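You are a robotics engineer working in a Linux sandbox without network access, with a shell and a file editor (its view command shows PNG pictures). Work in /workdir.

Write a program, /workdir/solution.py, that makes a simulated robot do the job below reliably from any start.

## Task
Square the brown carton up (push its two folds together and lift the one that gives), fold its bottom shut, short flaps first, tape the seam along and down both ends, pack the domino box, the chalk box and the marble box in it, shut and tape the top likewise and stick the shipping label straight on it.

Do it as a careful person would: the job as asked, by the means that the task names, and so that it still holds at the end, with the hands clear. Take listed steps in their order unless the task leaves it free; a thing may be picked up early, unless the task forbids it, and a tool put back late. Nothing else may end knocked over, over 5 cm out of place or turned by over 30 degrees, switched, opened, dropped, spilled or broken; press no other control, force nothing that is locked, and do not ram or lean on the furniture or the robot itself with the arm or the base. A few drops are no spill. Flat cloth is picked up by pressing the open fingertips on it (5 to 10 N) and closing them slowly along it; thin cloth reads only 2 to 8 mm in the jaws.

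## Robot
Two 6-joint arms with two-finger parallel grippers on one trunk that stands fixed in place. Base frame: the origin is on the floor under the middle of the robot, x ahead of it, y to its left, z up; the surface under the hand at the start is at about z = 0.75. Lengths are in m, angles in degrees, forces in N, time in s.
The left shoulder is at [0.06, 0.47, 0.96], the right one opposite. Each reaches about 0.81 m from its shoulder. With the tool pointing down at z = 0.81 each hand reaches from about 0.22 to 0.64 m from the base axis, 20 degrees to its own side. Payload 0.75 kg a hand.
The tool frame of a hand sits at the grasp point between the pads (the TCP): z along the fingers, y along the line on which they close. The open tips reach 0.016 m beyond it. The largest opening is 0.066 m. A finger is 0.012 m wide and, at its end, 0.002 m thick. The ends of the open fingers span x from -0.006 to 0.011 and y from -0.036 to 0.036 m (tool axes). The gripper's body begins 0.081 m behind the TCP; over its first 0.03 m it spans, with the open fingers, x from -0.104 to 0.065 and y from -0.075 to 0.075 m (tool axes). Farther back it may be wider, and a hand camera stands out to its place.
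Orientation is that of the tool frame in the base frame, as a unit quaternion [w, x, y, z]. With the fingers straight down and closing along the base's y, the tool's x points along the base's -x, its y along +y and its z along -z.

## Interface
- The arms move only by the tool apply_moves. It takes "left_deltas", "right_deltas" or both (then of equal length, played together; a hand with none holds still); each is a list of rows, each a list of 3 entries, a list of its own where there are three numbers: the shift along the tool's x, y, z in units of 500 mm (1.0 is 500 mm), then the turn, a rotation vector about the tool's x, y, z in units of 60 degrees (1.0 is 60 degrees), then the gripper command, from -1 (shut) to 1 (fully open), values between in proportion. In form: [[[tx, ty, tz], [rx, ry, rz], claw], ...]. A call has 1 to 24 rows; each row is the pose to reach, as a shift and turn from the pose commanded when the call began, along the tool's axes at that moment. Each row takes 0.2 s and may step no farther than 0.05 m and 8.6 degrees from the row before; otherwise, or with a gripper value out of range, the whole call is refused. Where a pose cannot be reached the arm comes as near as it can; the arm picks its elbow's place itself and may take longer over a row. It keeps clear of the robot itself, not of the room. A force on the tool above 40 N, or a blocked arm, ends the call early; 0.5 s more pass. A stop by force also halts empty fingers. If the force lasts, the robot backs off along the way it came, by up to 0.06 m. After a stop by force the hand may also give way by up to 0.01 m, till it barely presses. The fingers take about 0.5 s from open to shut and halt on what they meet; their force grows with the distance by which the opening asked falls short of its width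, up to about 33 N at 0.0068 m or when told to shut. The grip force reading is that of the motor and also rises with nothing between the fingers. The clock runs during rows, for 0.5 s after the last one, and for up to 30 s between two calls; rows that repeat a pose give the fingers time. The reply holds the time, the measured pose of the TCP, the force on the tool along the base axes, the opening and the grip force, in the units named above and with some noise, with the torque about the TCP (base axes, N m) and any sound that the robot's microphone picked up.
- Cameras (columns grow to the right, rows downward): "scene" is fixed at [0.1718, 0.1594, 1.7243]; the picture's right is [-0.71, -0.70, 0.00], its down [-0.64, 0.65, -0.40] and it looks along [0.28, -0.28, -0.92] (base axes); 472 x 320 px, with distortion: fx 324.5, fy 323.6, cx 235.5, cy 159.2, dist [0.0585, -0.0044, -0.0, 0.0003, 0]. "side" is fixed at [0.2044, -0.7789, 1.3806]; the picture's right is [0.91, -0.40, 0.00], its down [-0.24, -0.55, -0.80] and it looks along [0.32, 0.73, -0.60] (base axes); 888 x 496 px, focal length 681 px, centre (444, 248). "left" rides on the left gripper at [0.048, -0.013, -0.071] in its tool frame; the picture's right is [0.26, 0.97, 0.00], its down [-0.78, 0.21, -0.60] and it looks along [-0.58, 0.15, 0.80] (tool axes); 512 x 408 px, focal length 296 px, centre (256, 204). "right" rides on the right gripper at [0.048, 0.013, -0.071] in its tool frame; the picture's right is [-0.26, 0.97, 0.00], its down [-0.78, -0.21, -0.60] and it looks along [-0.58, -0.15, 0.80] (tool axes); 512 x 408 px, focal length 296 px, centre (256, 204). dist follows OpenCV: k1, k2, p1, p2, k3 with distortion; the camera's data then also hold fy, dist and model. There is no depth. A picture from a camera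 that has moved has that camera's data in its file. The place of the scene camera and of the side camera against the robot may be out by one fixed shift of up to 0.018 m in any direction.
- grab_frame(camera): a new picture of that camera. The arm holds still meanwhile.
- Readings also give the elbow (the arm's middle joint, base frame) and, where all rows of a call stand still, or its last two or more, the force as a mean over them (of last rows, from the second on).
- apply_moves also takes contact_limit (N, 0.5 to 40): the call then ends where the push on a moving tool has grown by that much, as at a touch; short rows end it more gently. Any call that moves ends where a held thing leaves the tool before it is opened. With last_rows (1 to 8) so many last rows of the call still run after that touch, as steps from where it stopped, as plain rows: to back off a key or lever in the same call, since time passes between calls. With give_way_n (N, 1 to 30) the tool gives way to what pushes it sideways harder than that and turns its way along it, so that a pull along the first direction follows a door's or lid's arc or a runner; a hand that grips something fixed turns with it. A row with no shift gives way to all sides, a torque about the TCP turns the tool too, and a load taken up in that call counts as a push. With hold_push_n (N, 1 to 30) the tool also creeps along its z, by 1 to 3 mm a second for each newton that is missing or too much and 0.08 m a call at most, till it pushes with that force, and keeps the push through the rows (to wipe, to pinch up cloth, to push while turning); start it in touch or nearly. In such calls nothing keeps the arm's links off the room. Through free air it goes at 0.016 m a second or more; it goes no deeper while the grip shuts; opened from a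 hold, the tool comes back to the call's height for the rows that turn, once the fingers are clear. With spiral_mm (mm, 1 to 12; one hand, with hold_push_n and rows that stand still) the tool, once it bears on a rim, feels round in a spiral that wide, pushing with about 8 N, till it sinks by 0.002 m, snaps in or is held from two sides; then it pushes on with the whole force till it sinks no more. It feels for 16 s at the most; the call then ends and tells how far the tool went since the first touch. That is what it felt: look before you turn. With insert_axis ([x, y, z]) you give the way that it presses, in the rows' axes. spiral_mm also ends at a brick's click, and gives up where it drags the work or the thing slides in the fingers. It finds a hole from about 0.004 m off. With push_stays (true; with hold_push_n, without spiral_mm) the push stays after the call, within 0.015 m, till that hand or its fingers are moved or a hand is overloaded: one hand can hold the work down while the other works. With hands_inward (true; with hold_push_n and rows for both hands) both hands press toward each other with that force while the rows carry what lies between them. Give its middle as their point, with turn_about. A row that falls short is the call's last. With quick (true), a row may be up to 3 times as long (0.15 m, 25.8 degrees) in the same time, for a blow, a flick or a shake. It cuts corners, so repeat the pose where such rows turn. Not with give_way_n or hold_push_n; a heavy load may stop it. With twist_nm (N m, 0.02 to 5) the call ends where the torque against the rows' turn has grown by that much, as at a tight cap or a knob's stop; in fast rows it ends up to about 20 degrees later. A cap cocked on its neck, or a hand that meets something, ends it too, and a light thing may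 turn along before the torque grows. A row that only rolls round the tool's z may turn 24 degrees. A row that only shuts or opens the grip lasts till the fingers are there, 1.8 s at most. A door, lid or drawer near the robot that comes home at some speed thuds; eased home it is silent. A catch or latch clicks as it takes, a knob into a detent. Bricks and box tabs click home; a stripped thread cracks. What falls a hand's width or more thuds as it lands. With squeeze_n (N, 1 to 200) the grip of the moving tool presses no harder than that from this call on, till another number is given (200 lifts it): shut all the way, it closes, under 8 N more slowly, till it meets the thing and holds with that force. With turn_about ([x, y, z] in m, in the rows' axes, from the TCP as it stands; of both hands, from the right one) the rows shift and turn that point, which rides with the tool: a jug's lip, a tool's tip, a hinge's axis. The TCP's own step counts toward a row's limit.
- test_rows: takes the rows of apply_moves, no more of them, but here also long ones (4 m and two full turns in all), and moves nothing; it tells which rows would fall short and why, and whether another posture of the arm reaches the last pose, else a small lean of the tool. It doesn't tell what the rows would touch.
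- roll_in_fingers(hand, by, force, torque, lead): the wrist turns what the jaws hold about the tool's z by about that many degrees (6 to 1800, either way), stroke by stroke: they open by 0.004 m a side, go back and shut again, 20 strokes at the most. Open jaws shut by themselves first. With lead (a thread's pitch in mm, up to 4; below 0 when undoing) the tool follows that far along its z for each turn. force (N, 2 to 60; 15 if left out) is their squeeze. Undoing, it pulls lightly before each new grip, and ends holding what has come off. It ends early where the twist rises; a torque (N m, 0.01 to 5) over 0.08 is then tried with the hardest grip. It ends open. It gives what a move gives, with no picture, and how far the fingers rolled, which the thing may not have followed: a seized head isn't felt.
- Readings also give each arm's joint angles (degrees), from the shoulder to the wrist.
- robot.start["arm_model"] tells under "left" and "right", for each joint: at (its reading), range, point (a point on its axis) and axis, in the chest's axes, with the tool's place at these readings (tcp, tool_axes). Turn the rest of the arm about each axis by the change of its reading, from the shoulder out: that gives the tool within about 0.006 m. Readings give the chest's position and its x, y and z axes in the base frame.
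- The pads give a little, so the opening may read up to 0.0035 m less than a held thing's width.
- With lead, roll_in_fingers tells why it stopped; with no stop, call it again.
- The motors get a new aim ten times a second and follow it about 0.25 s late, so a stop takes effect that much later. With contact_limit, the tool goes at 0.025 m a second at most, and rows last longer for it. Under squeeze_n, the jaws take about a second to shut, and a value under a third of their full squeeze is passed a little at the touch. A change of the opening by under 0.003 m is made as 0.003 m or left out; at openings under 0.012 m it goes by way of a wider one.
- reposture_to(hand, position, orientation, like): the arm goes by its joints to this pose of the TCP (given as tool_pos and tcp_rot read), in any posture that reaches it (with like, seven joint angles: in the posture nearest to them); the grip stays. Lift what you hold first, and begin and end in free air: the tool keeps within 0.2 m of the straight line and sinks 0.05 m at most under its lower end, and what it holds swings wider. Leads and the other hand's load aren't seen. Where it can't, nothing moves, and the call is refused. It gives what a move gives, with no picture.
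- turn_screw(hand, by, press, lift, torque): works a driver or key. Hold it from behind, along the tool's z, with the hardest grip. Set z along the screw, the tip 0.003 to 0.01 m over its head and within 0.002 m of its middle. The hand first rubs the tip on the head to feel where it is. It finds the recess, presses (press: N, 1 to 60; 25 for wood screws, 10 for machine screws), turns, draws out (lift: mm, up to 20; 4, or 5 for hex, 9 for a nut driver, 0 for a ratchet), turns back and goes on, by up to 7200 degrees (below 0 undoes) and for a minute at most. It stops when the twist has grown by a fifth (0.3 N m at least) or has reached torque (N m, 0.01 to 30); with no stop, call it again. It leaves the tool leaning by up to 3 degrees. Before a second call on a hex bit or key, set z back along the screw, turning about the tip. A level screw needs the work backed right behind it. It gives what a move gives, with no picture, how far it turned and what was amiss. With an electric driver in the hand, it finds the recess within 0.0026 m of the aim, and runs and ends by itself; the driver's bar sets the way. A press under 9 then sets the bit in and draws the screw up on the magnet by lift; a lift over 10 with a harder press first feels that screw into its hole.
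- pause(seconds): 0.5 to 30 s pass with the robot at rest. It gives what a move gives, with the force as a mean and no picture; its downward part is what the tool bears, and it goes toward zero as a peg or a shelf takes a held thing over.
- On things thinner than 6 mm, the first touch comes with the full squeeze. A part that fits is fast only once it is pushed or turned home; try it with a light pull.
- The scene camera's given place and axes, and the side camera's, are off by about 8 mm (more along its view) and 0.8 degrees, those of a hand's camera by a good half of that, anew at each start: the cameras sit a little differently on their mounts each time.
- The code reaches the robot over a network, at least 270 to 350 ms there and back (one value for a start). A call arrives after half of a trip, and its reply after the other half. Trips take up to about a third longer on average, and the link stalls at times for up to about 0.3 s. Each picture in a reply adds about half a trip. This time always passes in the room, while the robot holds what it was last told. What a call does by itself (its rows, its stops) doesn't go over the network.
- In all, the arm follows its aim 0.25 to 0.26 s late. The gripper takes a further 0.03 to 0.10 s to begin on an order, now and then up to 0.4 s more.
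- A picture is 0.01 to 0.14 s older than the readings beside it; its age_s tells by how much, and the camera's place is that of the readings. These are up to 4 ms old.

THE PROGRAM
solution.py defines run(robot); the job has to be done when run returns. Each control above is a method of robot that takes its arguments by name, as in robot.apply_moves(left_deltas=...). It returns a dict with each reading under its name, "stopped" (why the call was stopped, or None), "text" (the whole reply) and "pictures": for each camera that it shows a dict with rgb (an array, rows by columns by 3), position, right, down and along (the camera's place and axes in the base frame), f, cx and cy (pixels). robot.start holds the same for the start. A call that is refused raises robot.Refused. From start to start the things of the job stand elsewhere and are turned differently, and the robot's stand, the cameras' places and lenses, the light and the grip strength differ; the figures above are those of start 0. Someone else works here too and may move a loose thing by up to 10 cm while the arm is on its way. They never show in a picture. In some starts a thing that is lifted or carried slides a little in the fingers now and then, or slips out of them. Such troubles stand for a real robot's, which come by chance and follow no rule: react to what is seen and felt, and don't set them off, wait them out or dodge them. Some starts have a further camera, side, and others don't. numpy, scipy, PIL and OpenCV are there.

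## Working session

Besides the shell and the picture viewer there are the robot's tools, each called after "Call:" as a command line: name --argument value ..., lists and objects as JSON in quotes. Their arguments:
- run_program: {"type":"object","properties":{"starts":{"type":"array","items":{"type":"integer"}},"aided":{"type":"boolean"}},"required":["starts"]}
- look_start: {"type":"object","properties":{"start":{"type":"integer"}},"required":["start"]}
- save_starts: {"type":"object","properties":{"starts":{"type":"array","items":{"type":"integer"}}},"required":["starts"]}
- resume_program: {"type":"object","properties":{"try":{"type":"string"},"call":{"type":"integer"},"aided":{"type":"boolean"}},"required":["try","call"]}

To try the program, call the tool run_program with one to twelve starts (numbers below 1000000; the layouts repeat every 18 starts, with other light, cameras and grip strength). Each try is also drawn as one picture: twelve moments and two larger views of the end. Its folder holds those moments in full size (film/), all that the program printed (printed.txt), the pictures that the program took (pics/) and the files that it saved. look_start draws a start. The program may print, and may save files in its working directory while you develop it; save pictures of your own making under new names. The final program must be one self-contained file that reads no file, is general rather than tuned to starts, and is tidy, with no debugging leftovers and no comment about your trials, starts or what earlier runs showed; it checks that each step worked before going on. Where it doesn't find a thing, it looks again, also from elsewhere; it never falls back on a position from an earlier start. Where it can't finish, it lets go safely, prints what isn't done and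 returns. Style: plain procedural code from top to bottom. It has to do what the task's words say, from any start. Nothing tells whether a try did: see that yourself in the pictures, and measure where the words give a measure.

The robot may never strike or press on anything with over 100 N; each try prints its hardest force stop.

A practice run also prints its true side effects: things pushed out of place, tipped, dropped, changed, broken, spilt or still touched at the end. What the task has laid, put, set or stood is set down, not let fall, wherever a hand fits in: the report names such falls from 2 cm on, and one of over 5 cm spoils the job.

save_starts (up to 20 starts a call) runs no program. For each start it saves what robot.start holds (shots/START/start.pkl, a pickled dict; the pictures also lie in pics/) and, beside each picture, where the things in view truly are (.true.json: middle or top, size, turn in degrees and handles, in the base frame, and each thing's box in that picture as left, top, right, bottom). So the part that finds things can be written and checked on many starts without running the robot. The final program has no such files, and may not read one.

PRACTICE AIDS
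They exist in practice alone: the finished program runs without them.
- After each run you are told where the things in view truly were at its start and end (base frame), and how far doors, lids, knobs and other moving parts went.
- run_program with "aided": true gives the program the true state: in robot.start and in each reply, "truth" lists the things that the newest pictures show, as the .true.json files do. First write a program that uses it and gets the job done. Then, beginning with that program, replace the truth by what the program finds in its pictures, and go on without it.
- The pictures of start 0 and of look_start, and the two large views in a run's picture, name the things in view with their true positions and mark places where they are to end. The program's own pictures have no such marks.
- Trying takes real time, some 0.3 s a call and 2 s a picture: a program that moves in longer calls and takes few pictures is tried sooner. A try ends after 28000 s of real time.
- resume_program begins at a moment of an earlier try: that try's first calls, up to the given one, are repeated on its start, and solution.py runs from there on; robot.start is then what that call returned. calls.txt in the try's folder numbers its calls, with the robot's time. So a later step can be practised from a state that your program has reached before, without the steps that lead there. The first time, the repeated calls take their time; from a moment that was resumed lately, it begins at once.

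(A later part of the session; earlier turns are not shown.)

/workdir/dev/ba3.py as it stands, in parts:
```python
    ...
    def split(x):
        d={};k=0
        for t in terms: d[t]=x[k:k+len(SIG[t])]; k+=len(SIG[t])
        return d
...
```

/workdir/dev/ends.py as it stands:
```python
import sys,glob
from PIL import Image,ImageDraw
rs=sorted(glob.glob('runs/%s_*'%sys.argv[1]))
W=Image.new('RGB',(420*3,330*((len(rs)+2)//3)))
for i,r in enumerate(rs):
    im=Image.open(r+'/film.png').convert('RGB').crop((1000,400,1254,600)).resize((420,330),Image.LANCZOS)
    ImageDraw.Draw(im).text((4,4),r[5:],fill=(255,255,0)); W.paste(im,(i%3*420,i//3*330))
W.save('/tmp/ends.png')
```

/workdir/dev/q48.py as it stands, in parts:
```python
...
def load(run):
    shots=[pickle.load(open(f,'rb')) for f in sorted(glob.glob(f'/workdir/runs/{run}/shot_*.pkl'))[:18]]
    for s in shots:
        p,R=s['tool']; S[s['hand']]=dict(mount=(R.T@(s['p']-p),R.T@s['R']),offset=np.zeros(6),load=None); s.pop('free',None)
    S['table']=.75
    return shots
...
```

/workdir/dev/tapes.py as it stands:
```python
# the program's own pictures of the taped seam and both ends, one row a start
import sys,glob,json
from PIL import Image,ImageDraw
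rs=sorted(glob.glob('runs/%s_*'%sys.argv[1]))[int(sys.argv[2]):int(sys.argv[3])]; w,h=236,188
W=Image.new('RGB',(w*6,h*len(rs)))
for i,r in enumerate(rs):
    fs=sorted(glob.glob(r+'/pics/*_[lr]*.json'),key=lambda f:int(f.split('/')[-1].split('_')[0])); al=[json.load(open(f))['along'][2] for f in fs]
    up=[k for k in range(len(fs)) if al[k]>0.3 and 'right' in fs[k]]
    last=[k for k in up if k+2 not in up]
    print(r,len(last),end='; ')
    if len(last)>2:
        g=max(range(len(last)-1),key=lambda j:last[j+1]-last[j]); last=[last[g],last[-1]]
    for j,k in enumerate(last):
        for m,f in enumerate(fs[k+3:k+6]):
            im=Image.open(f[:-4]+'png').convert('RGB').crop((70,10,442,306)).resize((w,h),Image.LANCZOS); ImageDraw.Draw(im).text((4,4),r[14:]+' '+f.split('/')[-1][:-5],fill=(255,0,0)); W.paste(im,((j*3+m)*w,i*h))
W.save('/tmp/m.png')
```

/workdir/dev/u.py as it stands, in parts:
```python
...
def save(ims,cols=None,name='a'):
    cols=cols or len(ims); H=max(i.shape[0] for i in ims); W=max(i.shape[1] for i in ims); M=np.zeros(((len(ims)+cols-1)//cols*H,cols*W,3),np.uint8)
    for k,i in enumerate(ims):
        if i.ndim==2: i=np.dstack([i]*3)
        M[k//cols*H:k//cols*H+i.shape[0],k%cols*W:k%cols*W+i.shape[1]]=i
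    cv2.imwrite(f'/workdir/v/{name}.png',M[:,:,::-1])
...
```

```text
truly, at the end (base frame, m): brown carton middle [0.423, -0.092, 0.802], turned -29.0 degrees; domino box middle [0.361, -0.145, 0.774], turned -30.0 degrees; brown carton inside top [0.386, -0.159, 0.758], turned -29.0 degrees; chalk box middle [0.359, -0.145, 0.805], turned -29.0 degrees; marble box middle [0.453, -0.198, 0.78], turned -120.0 degrees; shipping label middle [0.402, -0.134, 0.855], turned -118.0 degrees; brown carton back top flap middle [0.373, -0.196, 0.853], turned to 90.2 degrees (shut 90.0, open 0.0); brown carton back wall middle [0.354, -0.229, 0.802], turned to 92.6 degrees (shut 90.0, open 0.0); brown carton right top flap middle [0.452, -0.198, 0.849], turned to 90.0 degrees (shut 90.0, open 0.0); brown carton left top flap middle [0.325, -0.123, 0.849], turned to 90.0 degrees (shut 90.0, open 0.0); brown carton front top flap middle [0.405, -0.125, 0.853], turned to 90.3 degrees (shut 90.0, open 0.0); red tape gun middle [0.459, -0.453, 0.785], turned 9.0 degrees; brown carton back bottom flap middle [0.373, -0.196, 0.752], turned to 90.0 degrees (shut 90.0, open 0.0); brown carton right wall middle [0.486, -0.215, 0.802], turned to 87.4 degrees (shut 90.0, open 0.0); brown carton left wall middle [0.291, -0.106, 0.802], turned to 87.4 degrees (shut 90.0, open 0.0); green side board middle [0.463, -0.469, 0.753], turned -90.0 degrees
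truly, parts that move: brown carton front bottom flap turns from 90 (shut) to 0 (open) degrees: 0 at the start, -1.5 to 90.3 on the way, 90 at the end; brown carton left bottom flap turns from 90 (shut) to 0 (open) degrees: 0 at the start, 0 to 101.2 on the way, 89.7 at the end; brown carton left wall turns from 90 (shut) to 0 (open) degrees: 2 at the start, 2 to 132.2 on the way, 87.4 at the end; brown carton back bottom flap turns from 90 (shut) to 0 (open) degrees: 0 at the start, -1.7 to 90.3 on the way, 90 at the end; brown carton back wall turns from 90 (shut) to 0 (open) degrees: 178 at the start, 47.8 to 178 on the way, 92.6 at the end; brown carton right bottom flap turns from 90 (shut) to 0 (open) degrees: -0 at the start, -0 to 101.8 on the way, 89.7 at the end; brown carton right wall turns from 90 (shut) to 0 (open) degrees: 2 at the start, 2 to 132.2 on the way, 87.4 at the end; brown carton left top flap turns from 90 (shut) to 0 (open) degrees: 0 at the start, 0 to 103.3 on the way, 90 at the end
The carton is packed, taped and labelled.

start 682: the program ran to its end; ended at 1334 s after 581 calls; force stops 0; side effects: none; picture: runs/133_start682/film.png
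truly, at the start (base frame, m): brown carton middle [0.348, -0.093, 0.752], turned -94.0 degrees; domino box middle [0.339, 0.163, 0.773], turned -93.0 degrees; brown carton inside top [0.304, -0.089, 0.828], turned -94.0 degrees; chalk box middle [0.429, 0.138, 0.77], turned -86.0 degrees; marble box middle [0.434, 0.248, 0.778], turned -82.0 degrees; shipping label middle [0.554, 0.164, 0.831], turned -90.0 degrees; black packing board middle [0.454, 0.198, 0.753], turned -90.0 degrees; brown carton left bottom flap middle [0.266, -0.051, 0.758], turned to 0.0 degrees (shut 90.0, open 0.0); brown carton front bottom flap middle [0.26, -0.086, 0.752], turned to 0.0 degrees (shut 90.0, open 0.0); brown carton left wall middle [0.351, -0.058, 0.758], turned to 2.0 degrees (shut 90.0, open 0.0); label feeder middle [0.58, 0.164, 0.793], turned -90.0 degrees; brown carton back bottom flap middle [0.248, -0.235, 0.761], turned to 0.0 degrees (shut 90.0, open 0.0); brown carton back wall middle [0.337, -0.242, 0.761], turned to 178.0 degrees (shut 90.0, open 0.0); brown carton left top flap middle [0.435, -0.064, 0.758], turned to 0.0 degrees (shut 90.0, open 0.0); brown carton front top flap middle [0.437, -0.099, 0.752], turned to 0.0 degrees (shut 90.0, open 0.0); brown carton back top flap middle [0.426, -0.249, 0.761], turned to 0.0 degrees (shut 90.0, open 0.0)
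truly, at the end (base frame, m): brown carton middle [0.423, -0.093, 0.802], turned -25.0 degrees; domino box middle [0.365, -0.149, 0.774], turned 156.0 degrees; brown carton inside top [0.391, -0.163, 0.758], turned -25.0 degrees; chalk box middle [0.36, -0.148, 0.805], turned -24.0 degrees; marble box middle [0.456, -0.195, 0.78], turned -25.0 degrees; shipping label middle [0.401, -0.133, 0.855], turned -114.0 degrees; brown carton back top flap middle [0.372, -0.196, 0.853], turned to 90.2 degrees (shut 90.0, open 0.0); brown carton back wall middle [0.355, -0.231, 0.802], turned to 88.7 degrees (shut 90.0, open 0.0); red tape gun middle [0.38, -0.495, 0.785], turned 12.0 degrees; brown carton left top flap middle [0.322, -0.132, 0.849], turned to 89.9 degrees (shut 90.0, open 0.0); brown carton right top flap middle [0.457, -0.192, 0.849], turned to 89.9 degrees (shut 90.0, open 0.0); green side board middle [0.379, -0.51, 0.753], turned -88.0 degrees; brown carton front top flap middle [0.407, -0.128, 0.853], turned to 90.3 degrees (shut 90.0, open 0.0); brown carton back bottom flap middle [0.372, -0.196, 0.752], turned to 90.0 degrees (shut 90.0, open 0.0); brown carton left wall middle [0.288, -0.115, 0.802], turned to 91.3 degrees (shut 90.0, open 0.0); brown carton right wall middle [0.491, -0.209, 0.802], turned to 91.3 degrees (shut 90.0, open 0.0)
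truly, parts that move: brown carton left bottom flap turns from 90 (shut) to 0 (open) degrees: 0 at the start, 0 to 103.5 on the way, 89.7 at the end; brown carton front bottom flap turns from 90 (shut) to 0 (open) degrees: 0 at the start, 0 to 90.4 on the way, 90 at the end; brown carton left wall turns from 90 (shut) to 0 (open) degrees: 2 at the start, 2 to 135 on the way, 91.3 at the end; brown carton back bottom flap turns from 90 (shut) to 0 (open) degrees: 0 at the start, -2.4 to 90.3 on the way, 90 at the end; brown carton back wall turns from 90 (shut) to 0 (open) degrees: 178 at the start, 45 to 178 on the way, 88.7 at the end; brown carton left top flap turns from 90 (shut) to 0 (open) degrees: 0 at the start, 0 to 102.5 on the way, 89.9 at the end; brown carton front top flap turns from 90 (shut) to 0 (open) degrees: 0 at the start, -60.1 to 90.3 on the way, 90.3 at the end; brown carton back top flap turns from 90 (shut) to 0 (open) degrees: 0 at the start, -65.1 to 90.3 on the way, 90.2 at the end
The carton is packed, taped and labelled.

start 695: the program ran to its end; ended at 1381 s after 615 calls; force stops 0; side effects: none; picture: runs/133_start695/film.png
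truly, at the start (base frame, m): brown carton middle [0.412, -0.141, 0.752], turned -81.0 degrees; domino box middle [0.375, 0.087, 0.773], turned -93.0 degrees; brown carton inside top [0.368, -0.148, 0.828], turned -81.0 degrees; chalk box middle [0.465, 0.061, 0.77], turned -86.0 degrees; marble box middle [0.471, 0.171, 0.778], turned -82.0 degrees; shipping label middle [0.59, 0.086, 0.831], turned -90.0 degrees; brown carton front bottom flap middle [0.324, -0.155, 0.752], turned to 0.0 degrees (shut 90.0, open 0.0); brown carton back bottom flap middle [0.347, -0.303, 0.761], turned to 0.0 degrees (shut 90.0, open 0.0); brown carton left bottom flap middle [0.322, -0.12, 0.758], turned to 0.0 degrees (shut 90.0, open 0.0); brown carton back wall middle [0.435, -0.289, 0.761], turned to 178.0 degrees (shut 90.0, open 0.0); brown carton left wall middle [0.406, -0.107, 0.758], turned to 2.0 degrees (shut 90.0, open 0.0); black packing board middle [0.49, 0.121, 0.753], turned -90.0 degrees; brown carton front top flap middle [0.499, -0.128, 0.752], turned to 0.0 degrees (shut 90.0, open 0.0); brown carton back top flap middle [0.522, -0.276, 0.761], turned to 0.0 degrees (shut 90.0, open 0.0); brown carton left top flap middle [0.49, -0.094, 0.758], turned to 0.0 degrees (shut 90.0, open 0.0); label feeder middle [0.616, 0.086, 0.793], turned -90.0 degrees
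truly, at the end (base frame, m): brown carton middle [0.359, -0.234, 0.802], turned 153.0 degrees; domino box middle [0.364, -0.149, 0.774], turned -27.0 degrees; brown carton inside top [0.393, -0.165, 0.758], turned 153.0 degrees; chalk box middle [0.36, -0.147, 0.805], turned -27.0 degrees; marble box middle [0.457, -0.197, 0.78], turned 64.0 degrees; shipping label middle [0.401, -0.136, 0.855], turned -115.0 degrees; brown carton front top flap middle [0.376, -0.2, 0.853], turned to 90.2 degrees (shut 90.0, open 0.0); brown carton right top flap middle [0.326, -0.131, 0.849], turned to 89.9 degrees (shut 90.0, open 0.0); brown carton left top flap middle [0.457, -0.198, 0.849], turned to 89.9 degrees (shut 90.0, open 0.0); brown carton back top flap middle [0.407, -0.129, 0.853], turned to 90.3 degrees (shut 90.0, open 0.0); brown carton front bottom flap middle [0.376, -0.2, 0.752], turned to 90.0 degrees (shut 90.0, open 0.0); brown carton right wall middle [0.291, -0.114, 0.802], turned to 88.6 degrees (shut 90.0, open 0.0); brown carton left wall middle [0.492, -0.214, 0.802], turned to 88.6 degrees (shut 90.0, open 0.0); brown carton left bottom flap middle [0.457, -0.198, 0.755], turned to 89.7 degrees (shut 90.0, open 0.0); brown carton back wall middle [0.424, -0.095, 0.802], turned to 91.4 degrees (shut 90.0, open 0.0); brown carton back bottom flap middle [0.407, -0.129, 0.752], turned to 90.0 degrees (shut 90.0, open 0.0)
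truly, parts that move: brown carton front bottom flap turns from 90 (shut) to 0 (open) degrees: 0 at the start, -2.1 to 90.3 on the way, 90 at the end; brown carton back bottom flap turns from 90 (shut) to 0 (open) degrees: 0 at the start, -1.5 to 90.3 on the way, 90 at the end; brown carton left bottom flap turns from 90 (shut) to 0 (open) degrees: 0 at the start, 0 to 105.8 on the way, 89.7 at the end; brown carton back wall turns from 90 (shut) to 0 (open) degrees: 178 at the start, 45 to 178 on the way, 91.4 at the end; brown carton left wall turns from 90 (shut) to 0 (open) degrees: 2 at the start, 2 to 135 on the way, 88.6 at the end; brown carton front top flap turns from 90 (shut) to 0 (open) degrees: 0 at the start, -66.6 to 90.3 on the way, 90.2 at the end; brown carton back top flap turns from 90 (shut) to 0 (open) degrees: 0 at the start, -55.9 to 90.3 on the way, 90.3 at the end; brown carton left top flap turns from 90 (shut) to 0 (open) degrees: 0 at the start, 0 to 103.5 on the way, 89.9 at the end
The carton is packed, taped and labelled.

start 708: the program ran to its end; ended at 1317 s after 603 calls; force stops 0; side effects: none; picture: runs/133_start708/film.png
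truly, at the start (base frame, m): domino box middle [0.582, 0.37, 0.773], turned 103.0 degrees; brown carton inside top [0.393, -0.068, 0.828], turned -86.0 degrees; chalk box middle [0.489, 0.37, 0.77], turned 110.0 degrees; marble box middle [0.514, 0.262, 0.778], turned 114.0 degrees; shipping label middle [0.375, 0.312, 0.831], turned 106.0 degrees; brown carton left bottom flap middle [0.351, -0.036, 0.758], turned to 0.0 degrees (shut 90.0, open 0.0); brown carton front bottom flap middle [0.349, -0.071, 0.752], turned to 0.0 degrees (shut 90.0, open 0.0); brown carton left wall middle [0.435, -0.03, 0.758], turned to 2.0 degrees (shut 90.0, open 0.0); brown carton back bottom flap middle [0.36, -0.221, 0.761], turned to 0.0 degrees (shut 90.0, open 0.0); brown carton back wall middle [0.448, -0.215, 0.761], turned to 178.0 degrees (shut 90.0, open 0.0); brown carton left top flap middle [0.52, -0.024, 0.758], turned to 0.0 degrees (shut 90.0, open 0.0); brown carton front top flap middle [0.526, -0.059, 0.752], turned to 0.0 degrees (shut 90.0, open 0.0); brown carton back top flap middle [0.537, -0.209, 0.761], turned to 0.0 degrees (shut 90.0, open 0.0); label feeder middle [0.35, 0.305, 0.793], turned 106.0 degrees; carton leaflet middle [0.748, -0.104, 0.883], turned -90.0 degrees
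truly, at the end (base frame, m): brown carton middle [0.419, -0.098, 0.802], turned -24.0 degrees; domino box middle [0.359, -0.154, 0.774], turned 156.0 degrees; brown carton inside top [0.388, -0.168, 0.758], turned -24.0 degrees; chalk box middle [0.36, -0.154, 0.805], turned -24.0 degrees; marble box middle [0.457, -0.201, 0.78], turned 66.0 degrees; shipping label middle [0.4, -0.14, 0.855], turned -113.0 degrees; label feeder middle [0.35, 0.305, 0.793], turned 105.0 degrees; brown carton back top flap middle [0.374, -0.204, 0.853], turned to 90.3 degrees (shut 90.0, open 0.0); brown carton back wall middle [0.358, -0.239, 0.802], turned to 90.8 degrees (shut 90.0, open 0.0); brown carton left top flap middle [0.322, -0.138, 0.849], turned to 90.0 degrees (shut 90.0, open 0.0); red tape gun middle [0.424, -0.456, 0.785], turned 15.0 degrees; brown carton right top flap middle [0.456, -0.199, 0.849], turned to 90.0 degrees (shut 90.0, open 0.0); green side board middle [0.421, -0.474, 0.753], turned -86.0 degrees; brown carton front top flap middle [0.404, -0.133, 0.853], turned to 90.3 degrees (shut 90.0, open 0.0); brown carton back bottom flap middle [0.374, -0.204, 0.752], turned to 90.0 degrees (shut 90.0, open 0.0); brown carton left wall middle [0.287, -0.123, 0.802], turned to 89.2 degrees (shut 90.0, open 0.0)
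truly, parts that move: brown carton left bottom flap turns from 90 (shut) to 0 (open) degrees: 0 at the start, 0 to 103.7 on the way, 89.7 at the end; brown carton front bottom flap turns from 90 (shut) to 0 (open) degrees: 0 at the start, 0 to 90.3 on the way, 90 at the end; brown carton left wall turns from 90 (shut) to 0 (open) degrees: 2 at the start, 2 to 135 on the way, 89.2 at the end; brown carton back bottom flap turns from 90 (shut) to 0 (open) degrees: 0 at the start, -1.8 to 90.3 on the way, 90 at the end; brown carton back wall turns from 90 (shut) to 0 (open) degrees: 178 at the start, 45 to 178 on the way, 90.8 at the end; brown carton left top flap turns from 90 (shut) to 0 (open) degrees: 0 at the start, 0 to 102.7 on the way, 90 at the end; brown carton front top flap turns from 90 (shut) to 0 (open) degrees: 0 at the start, -61.3 to 90.4 on the way, 90.3 at the end; brown carton back top flap turns from 90 (shut) to 0 (open) degrees: 0 at the start, -66.9 to 90.3 on the way, 90.3 at the end
The carton is packed, taped and labelled.

start 721: the program ran to its end; ended at 1364 s after 617 calls; force stops 1, the hardest at 40 N; side effects: none; picture: runs/133_start721/film.png
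truly, at the start (base frame, m): brown carton middle [0.362, -0.008, 0.752], turned -90.0 degrees; domino box middle [0.273, 0.247, 0.773], turned -98.0 degrees; brown carton inside top [0.317, -0.008, 0.828], turned -90.0 degrees; chalk box middle [0.361, 0.214, 0.77], turned -91.0 degrees; marble box middle [0.375, 0.323, 0.778], turned -87.0 degrees; shipping label middle [0.487, 0.228, 0.831], turned -95.0 degrees; brown carton left bottom flap middle [0.277, 0.027, 0.758], turned to 0.0 degrees (shut 90.0, open 0.0); brown carton front bottom flap middle [0.273, -0.009, 0.752], turned to 0.0 degrees (shut 90.0, open 0.0); brown carton left wall middle [0.362, 0.027, 0.758], turned to 2.0 degrees (shut 90.0, open 0.0); brown carton back bottom flap middle [0.274, -0.158, 0.761], turned to 0.0 degrees (shut 90.0, open 0.0); brown carton back wall middle [0.363, -0.158, 0.761], turned to 178.0 degrees (shut 90.0, open 0.0); brown carton left top flap middle [0.447, 0.027, 0.758], turned to 0.0 degrees (shut 90.0, open 0.0); brown carton right bottom flap middle [0.278, -0.194, 0.754], turned to -0.0 degrees (shut 90.0, open 0.0); brown carton front top flap middle [0.451, -0.008, 0.752], turned to 0.0 degrees (shut 90.0, open 0.0); brown carton right wall middle [0.363, -0.193, 0.754], turned to 2.0 degrees (shut 90.0, open 0.0); black packing board middle [0.391, 0.271, 0.753], turned -95.0 degrees
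truly, at the end (base frame, m): brown carton middle [0.417, -0.09, 0.802], turned -24.0 degrees; domino box middle [0.358, -0.147, 0.774], turned 156.0 degrees; chalk box middle [0.356, -0.147, 0.805], turned -24.0 degrees; marble box middle [0.454, -0.194, 0.78], turned -24.0 degrees; shipping label middle [0.399, -0.131, 0.855], turned -113.0 degrees; brown carton back top flap middle [0.375, -0.198, 0.853], turned to 90.2 degrees (shut 90.0, open 0.0); red tape gun middle [0.362, -0.382, 0.785], turned 10.0 degrees; brown carton back wall middle [0.359, -0.233, 0.802], turned to 91.9 degrees (shut 90.0, open 0.0); green side board middle [0.359, -0.403, 0.753], turned -90.0 degrees; brown carton left top flap middle [0.322, -0.131, 0.849], turned to 90.0 degrees (shut 90.0, open 0.0); brown carton right top flap middle [0.455, -0.193, 0.849], turned to 90.0 degrees (shut 90.0, open 0.0); black packing board middle [0.391, 0.271, 0.753], turned -95.0 degrees; brown carton front top flap middle [0.402, -0.125, 0.853], turned to 90.3 degrees (shut 90.0, open 0.0); brown carton back bottom flap middle [0.375, -0.198, 0.752], turned to 90.0 degrees (shut 90.0, open 0.0); brown carton left wall middle [0.286, -0.116, 0.802], turned to 88.1 degrees (shut 90.0, open 0.0); brown carton right wall middle [0.491, -0.207, 0.802], turned to 88.1 degrees (shut 90.0, open 0.0)
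truly, parts that move: brown carton left bottom flap turns from 90 (shut) to 0 (open) degrees: 0 at the start, 0 to 102.4 on the way, 89.7 at the end; brown carton front bottom flap turns from 90 (shut) to 0 (open) degrees: 0 at the start, -1.5 to 90.3 on the way, 90 at the end; brown carton left wall turns from 90 (shut) to 0 (open) degrees: 2 at the start, 2 to 132 on the way, 88.1 at the end; brown carton back bottom flap turns from 90 (shut) to 0 (open) degrees: 0 at the start, -1.5 to 90.3 on the way, 90 at the end; brown carton back wall turns from 90 (shut) to 0 (open) degrees: 178 at the start, 48 to 178 on the way, 91.9 at the end; brown carton left top flap turns from 90 (shut) to 0 (open) degrees: 0 at the start, 0 to 104.9 on the way, 90 at the end; brown carton right bottom flap turns from 90 (shut) to 0 (open) degrees: -0 at the start, -0 to 111.1 on the way, 89.7 at the end; brown carton front top flap turns from 90 (shut) to 0 (open) degrees: 0 at the start, -53.8 to 90.4 on the way, 90.3 at the end
The carton is packed, taped and labelled.

start 734: the program ran to its end; ended at 2055 s after 905 calls; force stops 0; side effects: none; picture: runs/133_start734/film.png
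truly, at the start (base frame, m): brown carton middle [0.36, -0.139, 0.752], turned -84.0 degrees; domino box middle [0.324, 0.128, 0.773], turned -87.0 degrees; brown carton inside top [0.316, -0.143, 0.828], turned -84.0 degrees; chalk box middle [0.416, 0.112, 0.77], turned -80.0 degrees; marble box middle [0.41, 0.222, 0.778], turned -76.0 degrees; shipping label middle [0.538, 0.149, 0.831], turned -84.0 degrees; brown carton left wall middle [0.357, -0.104, 0.758], turned to 2.0 degrees (shut 90.0, open 0.0); brown carton front top flap middle [0.449, -0.13, 0.752], turned to 0.0 degrees (shut 90.0, open 0.0); brown carton left top flap middle [0.441, -0.095, 0.758], turned to 0.0 degrees (shut 90.0, open 0.0); brown carton back wall middle [0.375, -0.288, 0.761], turned to 178.0 degrees (shut 90.0, open 0.0); brown carton left bottom flap middle [0.272, -0.112, 0.758], turned to 0.0 degrees (shut 90.0, open 0.0); brown carton front bottom flap middle [0.272, -0.148, 0.752], turned to 0.0 degrees (shut 90.0, open 0.0); brown carton back top flap middle [0.464, -0.279, 0.761], turned to 0.0 degrees (shut 90.0, open 0.0); brown carton back bottom flap middle [0.287, -0.297, 0.761], turned to 0.0 degrees (shut 90.0, open 0.0); brown carton right wall middle [0.379, -0.323, 0.754], turned to 2.0 degrees (shut 90.0, open 0.0); brown carton right top flap middle [0.463, -0.314, 0.754], turned to -0.0 degrees (shut 90.0, open 0.0)
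truly, at the end (base frame, m): brown carton middle [0.425, -0.09, 0.802], turned -25.0 degrees; domino box middle [0.361, -0.144, 0.774], turned -25.0 degrees; brown carton inside top [0.393, -0.159, 0.758], turned -25.0 degrees; chalk box middle [0.358, -0.143, 0.805], turned 154.0 degrees; marble box middle [0.46, -0.191, 0.78], turned 155.0 degrees; shipping label middle [0.4, -0.13, 0.855], turned -114.0 degrees; brown carton back top flap middle [0.373, -0.193, 0.853], turned to 90.2 degrees (shut 90.0, open 0.0); brown carton back wall middle [0.357, -0.227, 0.802], turned to 88.5 degrees (shut 90.0, open 0.0); brown carton left top flap middle [0.324, -0.128, 0.849], turned to 89.9 degrees (shut 90.0, open 0.0); brown carton right top flap middle [0.458, -0.189, 0.849], turned to 89.9 degrees (shut 90.0, open 0.0); brown carton front top flap middle [0.409, -0.125, 0.853], turned to 90.3 degrees (shut 90.0, open 0.0); brown carton back bottom flap middle [0.373, -0.193, 0.752], turned to 90.0 degrees (shut 90.0, open 0.0); brown carton left wall middle [0.29, -0.111, 0.802], turned to 91.5 degrees (shut 90.0, open 0.0); red tape gun middle [0.425, -0.553, 0.785], turned 11.0 degrees; brown carton right wall middle [0.492, -0.206, 0.802], turned to 91.5 degrees (shut 90.0, open 0.0); brown carton left bottom flap middle [0.324, -0.128, 0.755], turned to 89.7 degrees (shut 90.0, open 0.0)
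truly, parts that move: brown carton left wall turns from 90 (shut) to 0 (open) degrees: 2 at the start, 2 to 135 on the way, 91.5 at the end; brown carton front top flap turns from 90 (shut) to 0 (open) degrees: 0 at the start, -60.1 to 90.3 on the way, 90.3 at the end; brown carton left top flap turns from 90 (shut) to 0 (open) degrees: 0 at the start, 0 to 103.2 on the way, 89.9 at the end; brown carton back wall turns from 90 (shut) to 0 (open) degrees: 178 at the start, 45 to 178 on the way, 88.5 at the end; brown carton left bottom flap turns from 90 (shut) to 0 (open) degrees: 0 at the start, 0 to 104.1 on the way, 89.7 at the end; brown carton front bottom flap turns from 90 (shut) to 0 (open) degrees: 0 at the start, 0 to 90.3 on the way, 90 at the end; brown carton back top flap turns from 90 (shut) to 0 (open) degrees: 0 at the start, -66 to 90.3 on the way, 90.2 at the end; brown carton back bottom flap turns from 90 (shut) to 0 (open) degrees: 0 at the start, -2.5 to 90.3 on the way, 90 at the end
The carton is packed, taped and labelled.

start 747: the program ran to its end; ended at 1367 s after 606 calls; force stops 0; side effects: none; picture: runs/133_start747/film.png
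truly, at the start (base frame, m): brown carton middle [0.416, -0.11, 0.752], turned -106.0 degrees; domino box middle [0.249, 0.155, 0.773], turned -93.0 degrees; brown carton inside top [0.373, -0.097, 0.829], turned -106.0 degrees; chalk box middle [0.339, 0.13, 0.77], turned -86.0 degrees; marble box middle [0.344, 0.24, 0.778], turned -82.0 degrees; shipping label middle [0.464, 0.155, 0.831], turned -90.0 degrees; label feeder middle [0.49, 0.155, 0.793], turned -90.0 degrees; brown carton front bottom flap middle [0.33, -0.086, 0.752], turned to 0.1 degrees (shut 90.0, open 0.0); brown carton left bottom flap middle [0.344, -0.053, 0.758], turned to 0.0 degrees (shut 90.0, open 0.0); brown carton left wall middle [0.425, -0.076, 0.759], turned to 2.0 degrees (shut 90.0, open 0.0); black packing board middle [0.364, 0.19, 0.753], turned -90.0 degrees; brown carton back bottom flap middle [0.29, -0.23, 0.761], turned to 0.0 degrees (shut 90.0, open 0.0); brown carton back wall middle [0.375, -0.254, 0.761], turned to 178.0 degrees (shut 90.0, open 0.0); brown carton left top flap middle [0.507, -0.099, 0.759], turned to 0.0 degrees (shut 90.0, open 0.0); brown carton front top flap middle [0.501, -0.134, 0.752], turned to 0.0 degrees (shut 90.0, open 0.0); brown carton back top flap middle [0.461, -0.278, 0.762], turned to -0.0 degrees (shut 90.0, open 0.0)
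truly, at the end (base frame, m): brown carton middle [0.365, -0.229, 0.802], turned 157.0 degrees; domino box middle [0.362, -0.143, 0.774], turned -22.0 degrees; brown carton inside top [0.394, -0.158, 0.758], turned 157.0 degrees; chalk box middle [0.36, -0.144, 0.805], turned -22.0 degrees; marble box middle [0.464, -0.187, 0.78], turned -113.0 degrees; shipping label middle [0.402, -0.126, 0.855], turned -110.0 degrees; brown carton front top flap middle [0.379, -0.193, 0.853], turned to 90.2 degrees (shut 90.0, open 0.0); red tape gun middle [0.367, -0.474, 0.785], turned 10.0 degrees; brown carton right top flap middle [0.325, -0.128, 0.849], turned to 89.9 degrees (shut 90.0, open 0.0); green side board middle [0.364, -0.49, 0.753], turned -90.0 degrees; brown carton left top flap middle [0.46, -0.186, 0.849], turned to 89.9 degrees (shut 90.0, open 0.0); brown carton back top flap middle [0.406, -0.121, 0.853], turned to 90.3 degrees (shut 90.0, open 0.0); black packing board middle [0.364, 0.19, 0.753], turned -90.0 degrees; brown carton front bottom flap middle [0.379, -0.193, 0.752], turned to 90.0 degrees (shut 90.0, open 0.0); brown carton right wall middle [0.289, -0.114, 0.802], turned to 88.6 degrees (shut 90.0, open 0.0); brown carton left wall middle [0.496, -0.2, 0.802], turned to 88.6 degrees (shut 90.0, open 0.0)
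truly, parts that move: brown carton front bottom flap turns from 90 (shut) to 0 (open) degrees: 0.1 at the start, -1.2 to 90.3 on the way, 90 at the end; brown carton left bottom flap turns from 90 (shut) to 0 (open) degrees: 0 at the start, 0 to 104 on the way, 89.7 at the end; brown carton left wall turns from 90 (shut) to 0 (open) degrees: 2 at the start, 2 to 135 on the way, 88.6 at the end; brown carton back bottom flap turns from 90 (shut) to 0 (open) degrees: 0 at the start, -1.5 to 90.3 on the way, 90 at the end; brown carton back wall turns from 90 (shut) to 0 (open) degrees: 178 at the start, 45 to 178 on the way, 91.4 at the end; brown carton left top flap turns from 90 (shut) to 0 (open) degrees: 0 at the start, 0 to 103.9 on the way, 89.9 at the end; brown carton front top flap turns from 90 (shut) to 0 (open) degrees: 0 at the start, -65.8 to 90.3 on the way, 90.2 at the end; brown carton back top flap turns from 90 (shut) to 0 (open) degrees: -0 at the start, -58.4 to 90.3 on the way, 90.3 at the end
The carton is packed, taped and labelled.
```

```bash
cd /workdir; cmp solution.py dev/final_v4.py && cmp solution.py runs/133_start747/solution.py && echo same; python dev/ends.py 133; python dev/tapes.py 133 0 6; cp /tmp/m.png /tmp/m0.png; python dev/tapes.py 133 6 12
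```

```text
same
runs/133_start604 2; runs/133_start617 2; runs/133_start630 2; runs/133_start643 2; runs/133_start656 2; runs/133_start669 2; runs/133_start682 2; runs/133_start695 2; runs/133_start708 2; runs/133_start721 2; runs/133_start734 5; runs/133_start747 2; 
```

View /tmp/ends.png

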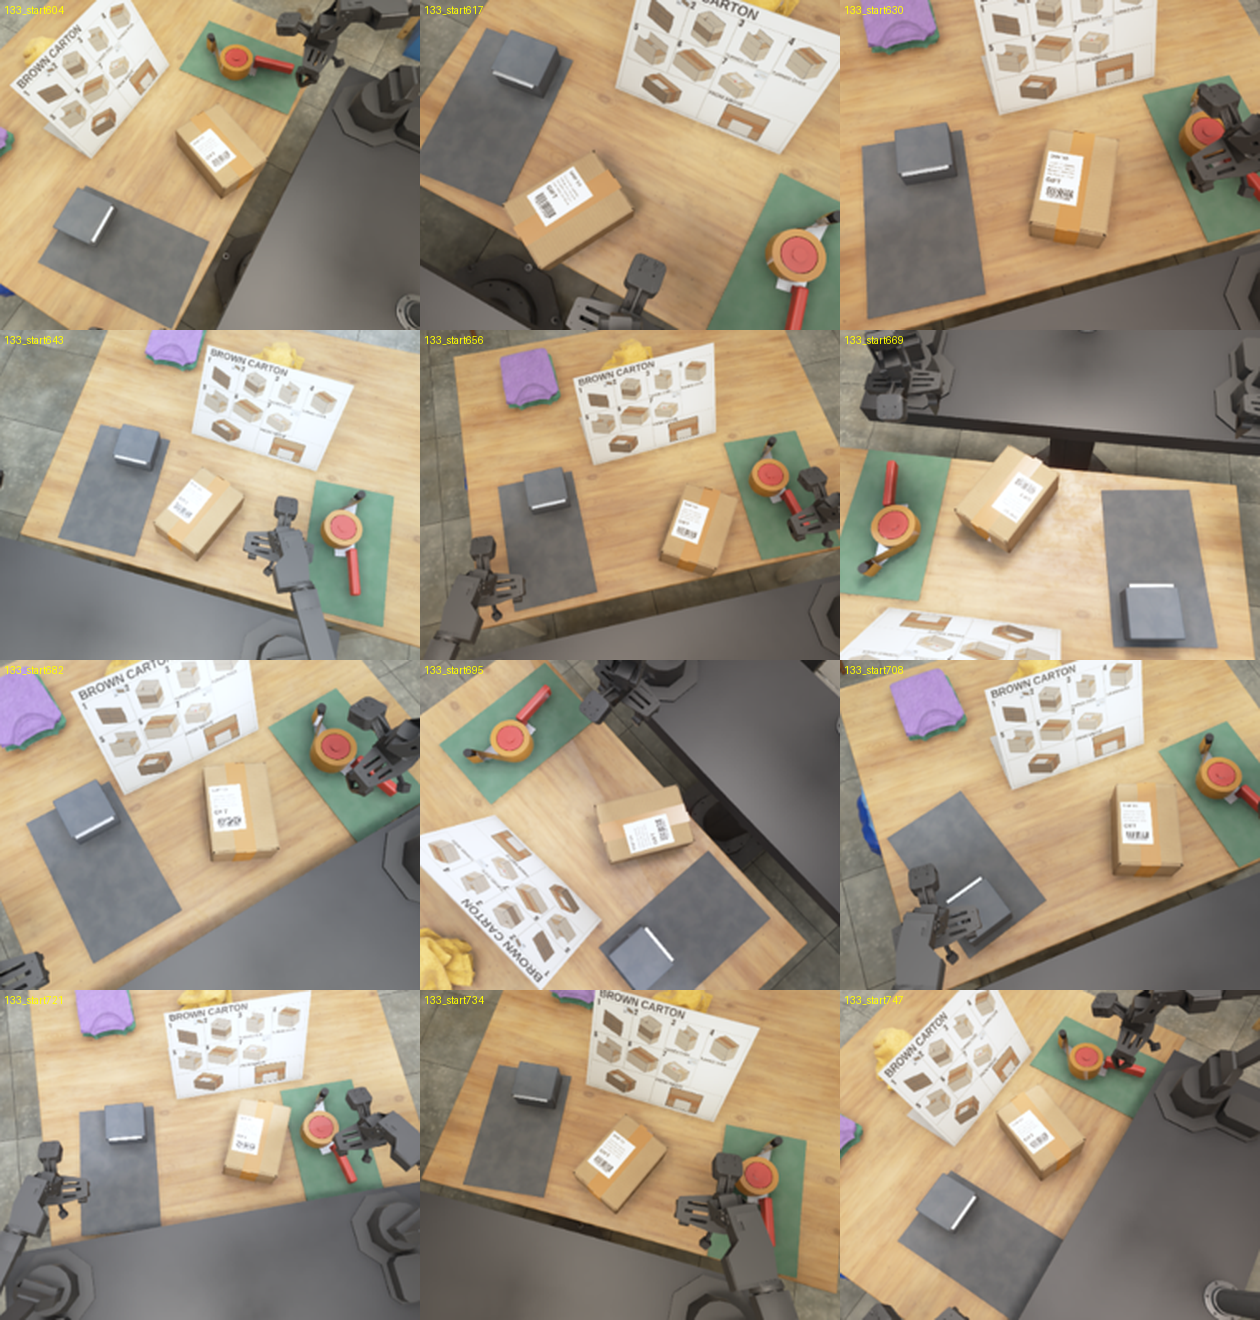

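View /tmp/m0.png

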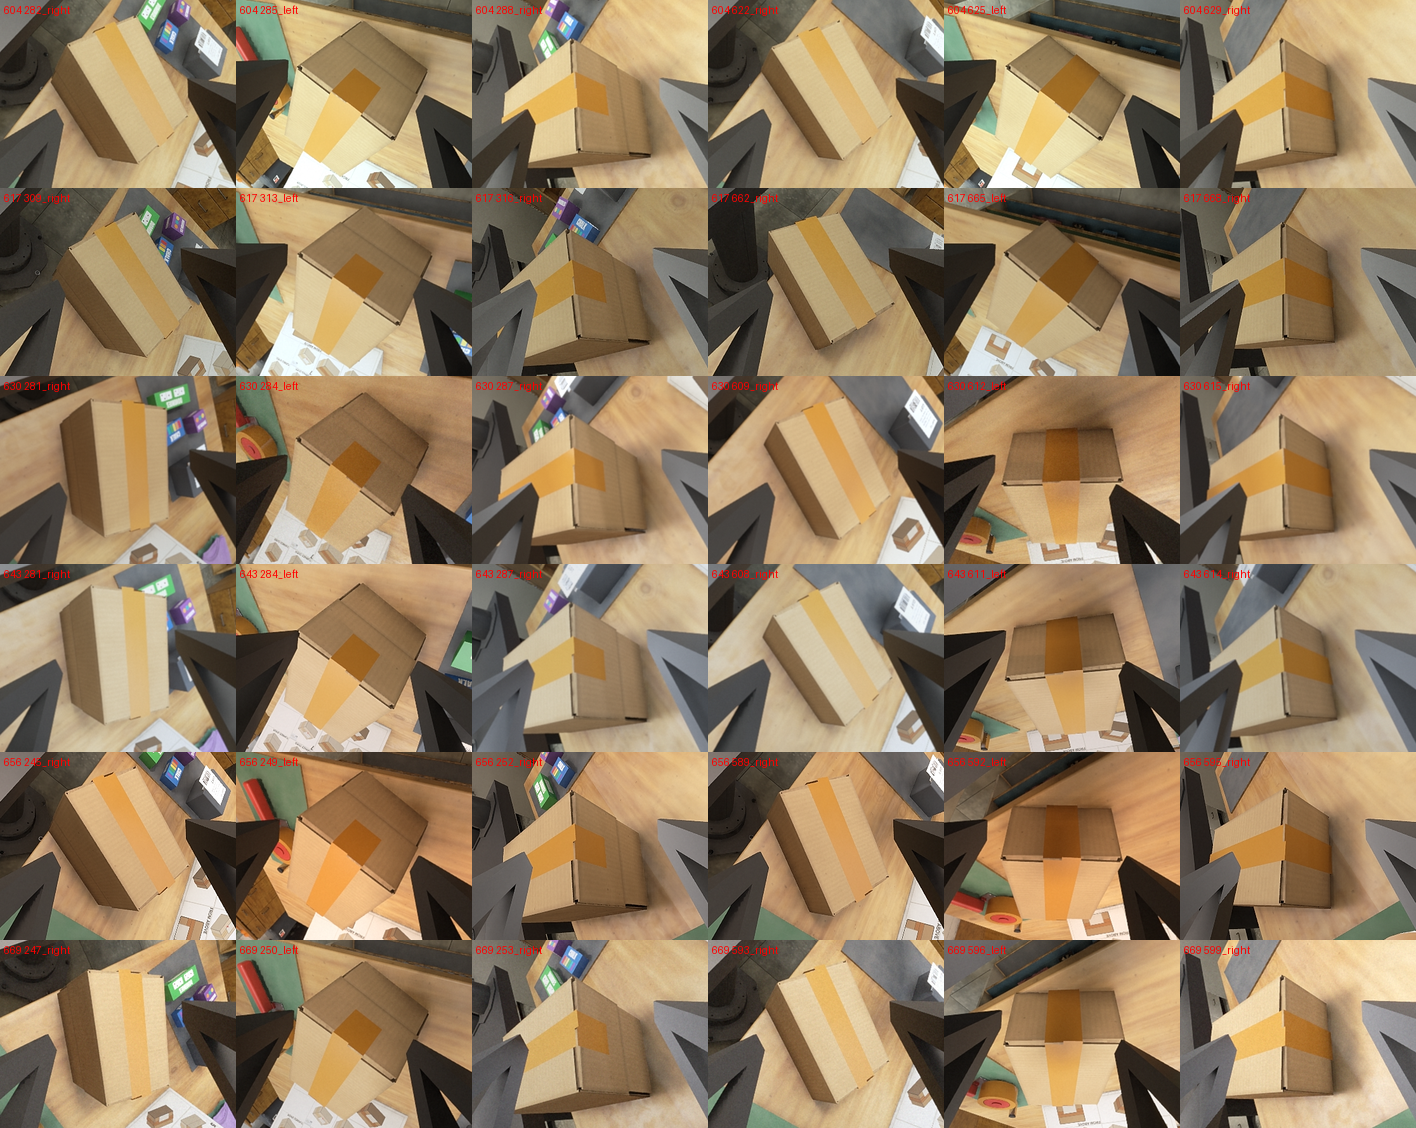

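View /tmp/m.png

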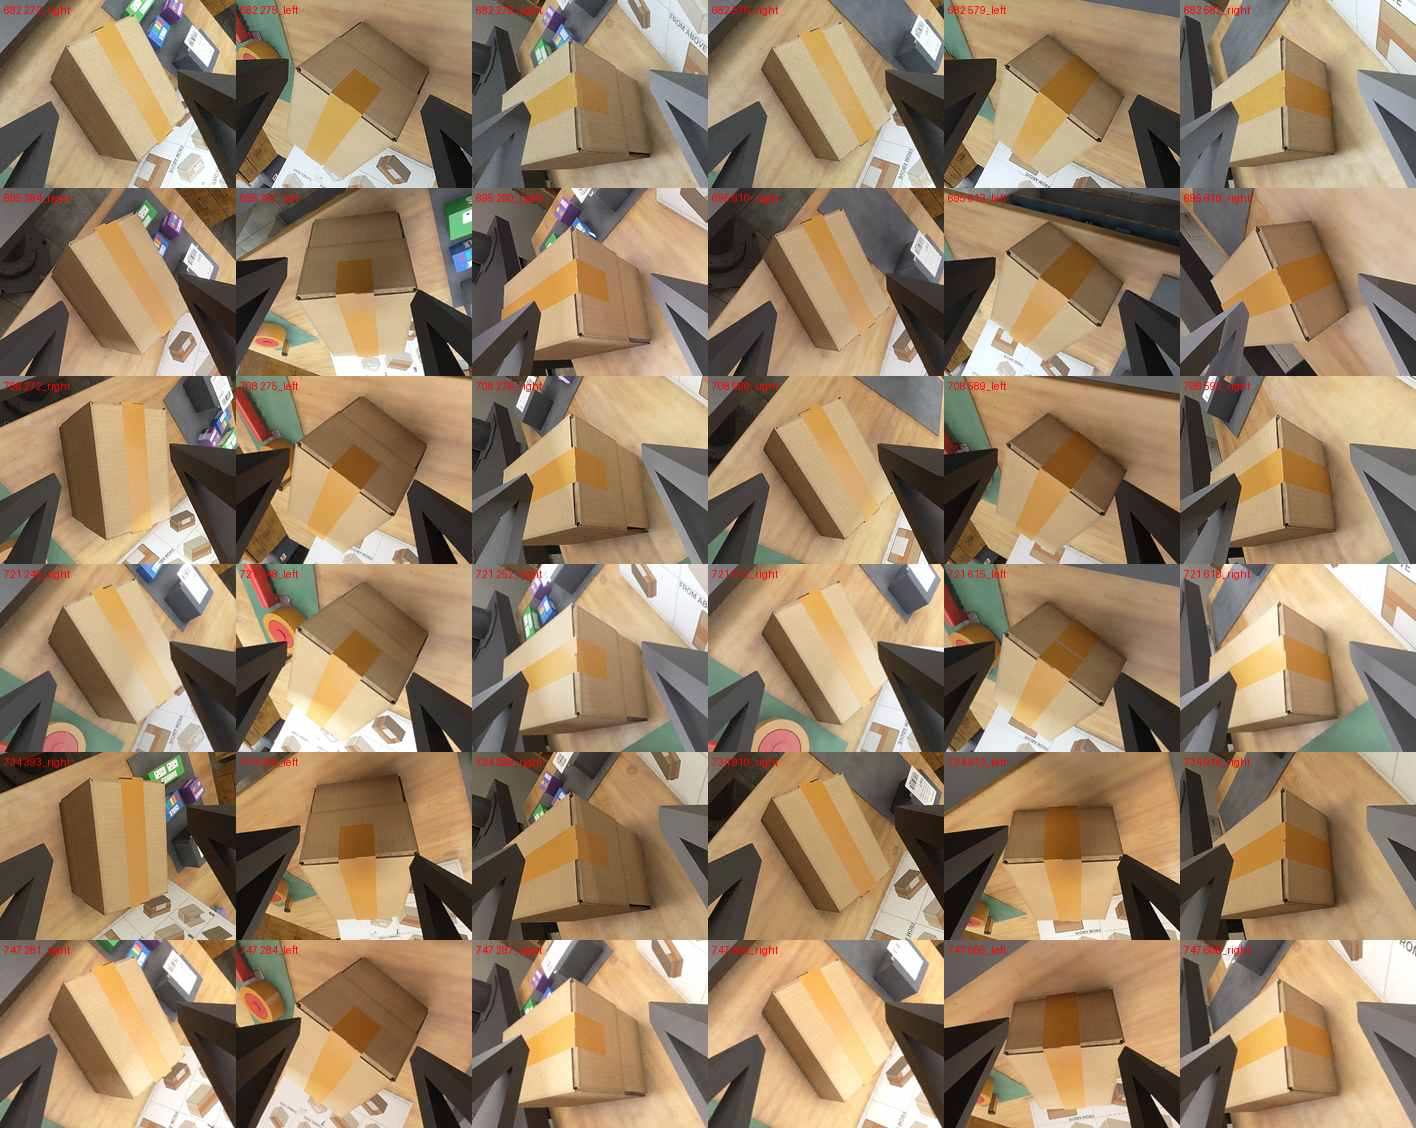

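```bash
cd /workdir && grep -n "open(\|pickle\|truth\|print(\|import \|TODO\|DBG\|imwrite\|S\['roller'\]" solution.py | cut -c1-150; python -m pyflakes solution.py 2>/dev/null | head; python - <<'E'
import glob,json
from PIL import Image,ImageDraw
for r in ('721','747'):
    L=[l.split() for l in open(f'runs/133_start{r}/calls.txt')]
    print(r,'stops at',[(a[0],a[1]) for a,b in zip(L,L[1:]) if a[3]==b[3]=='reposture_to'])
r='runs/133_start734'
fs=sorted(glob.glob(r+'/pics/*_[lr]*.json'),key=lambda f:int(f.split('/')[-1].split('_')[0])); al=[json.load(open(f))['along'][2] for f in fs]
up=[k for k in range(len(fs)) if al[k]>0.3 and 'right' in fs[k]]; last=[k for k in up if k+2 not in up]
w,h=300,239; W=Image.new('RGB',(w*3+500,h*3))
for i,k in enumerate([last[0],last[2],last[3]]):
    for m,f in enumerate([fs[k],fs[k+3],fs[k+4]]):
        im=Image.open(f[:-4]+'png').convert('RGB').resize((w,h),Image.LANCZOS); ImageDraw.Draw(im).text((4,4),'734 '+f.split('/')[-1][:-5],fill=(255,0,0)); W.paste(im,(m*w,i*h))
W.paste(Image.open('runs/133_start721/pics/615_left.png').convert('RGB').crop((140,20,360,240)).resize((500,500),Image.LANCZOS),(900,0))
W.save('/tmp/m.png')
E
```

```text
6:from itertools import groupby, product
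8:import cv2
9:import numpy as np
10:from scipy.sparse.csgraph import dijkstra
11:from scipy.spatial.distance import cdist
12:from scipy.spatial.transform import Rotation
2513:            print(f'Not done: {"; ".join(name for name, _ in STEPS[k:])}. Reason: {trouble}.')
2516:        print('The carton is packed, taped and labelled.')
2521:            print(f'The {hand} hand stays where it is: {trouble}.')
721 stops at [('1', '0.9'), ('465', '1035.6')]
747 stops at [('1', '0.9'), ('355', '817.5'), ('391', '890.7')]
```

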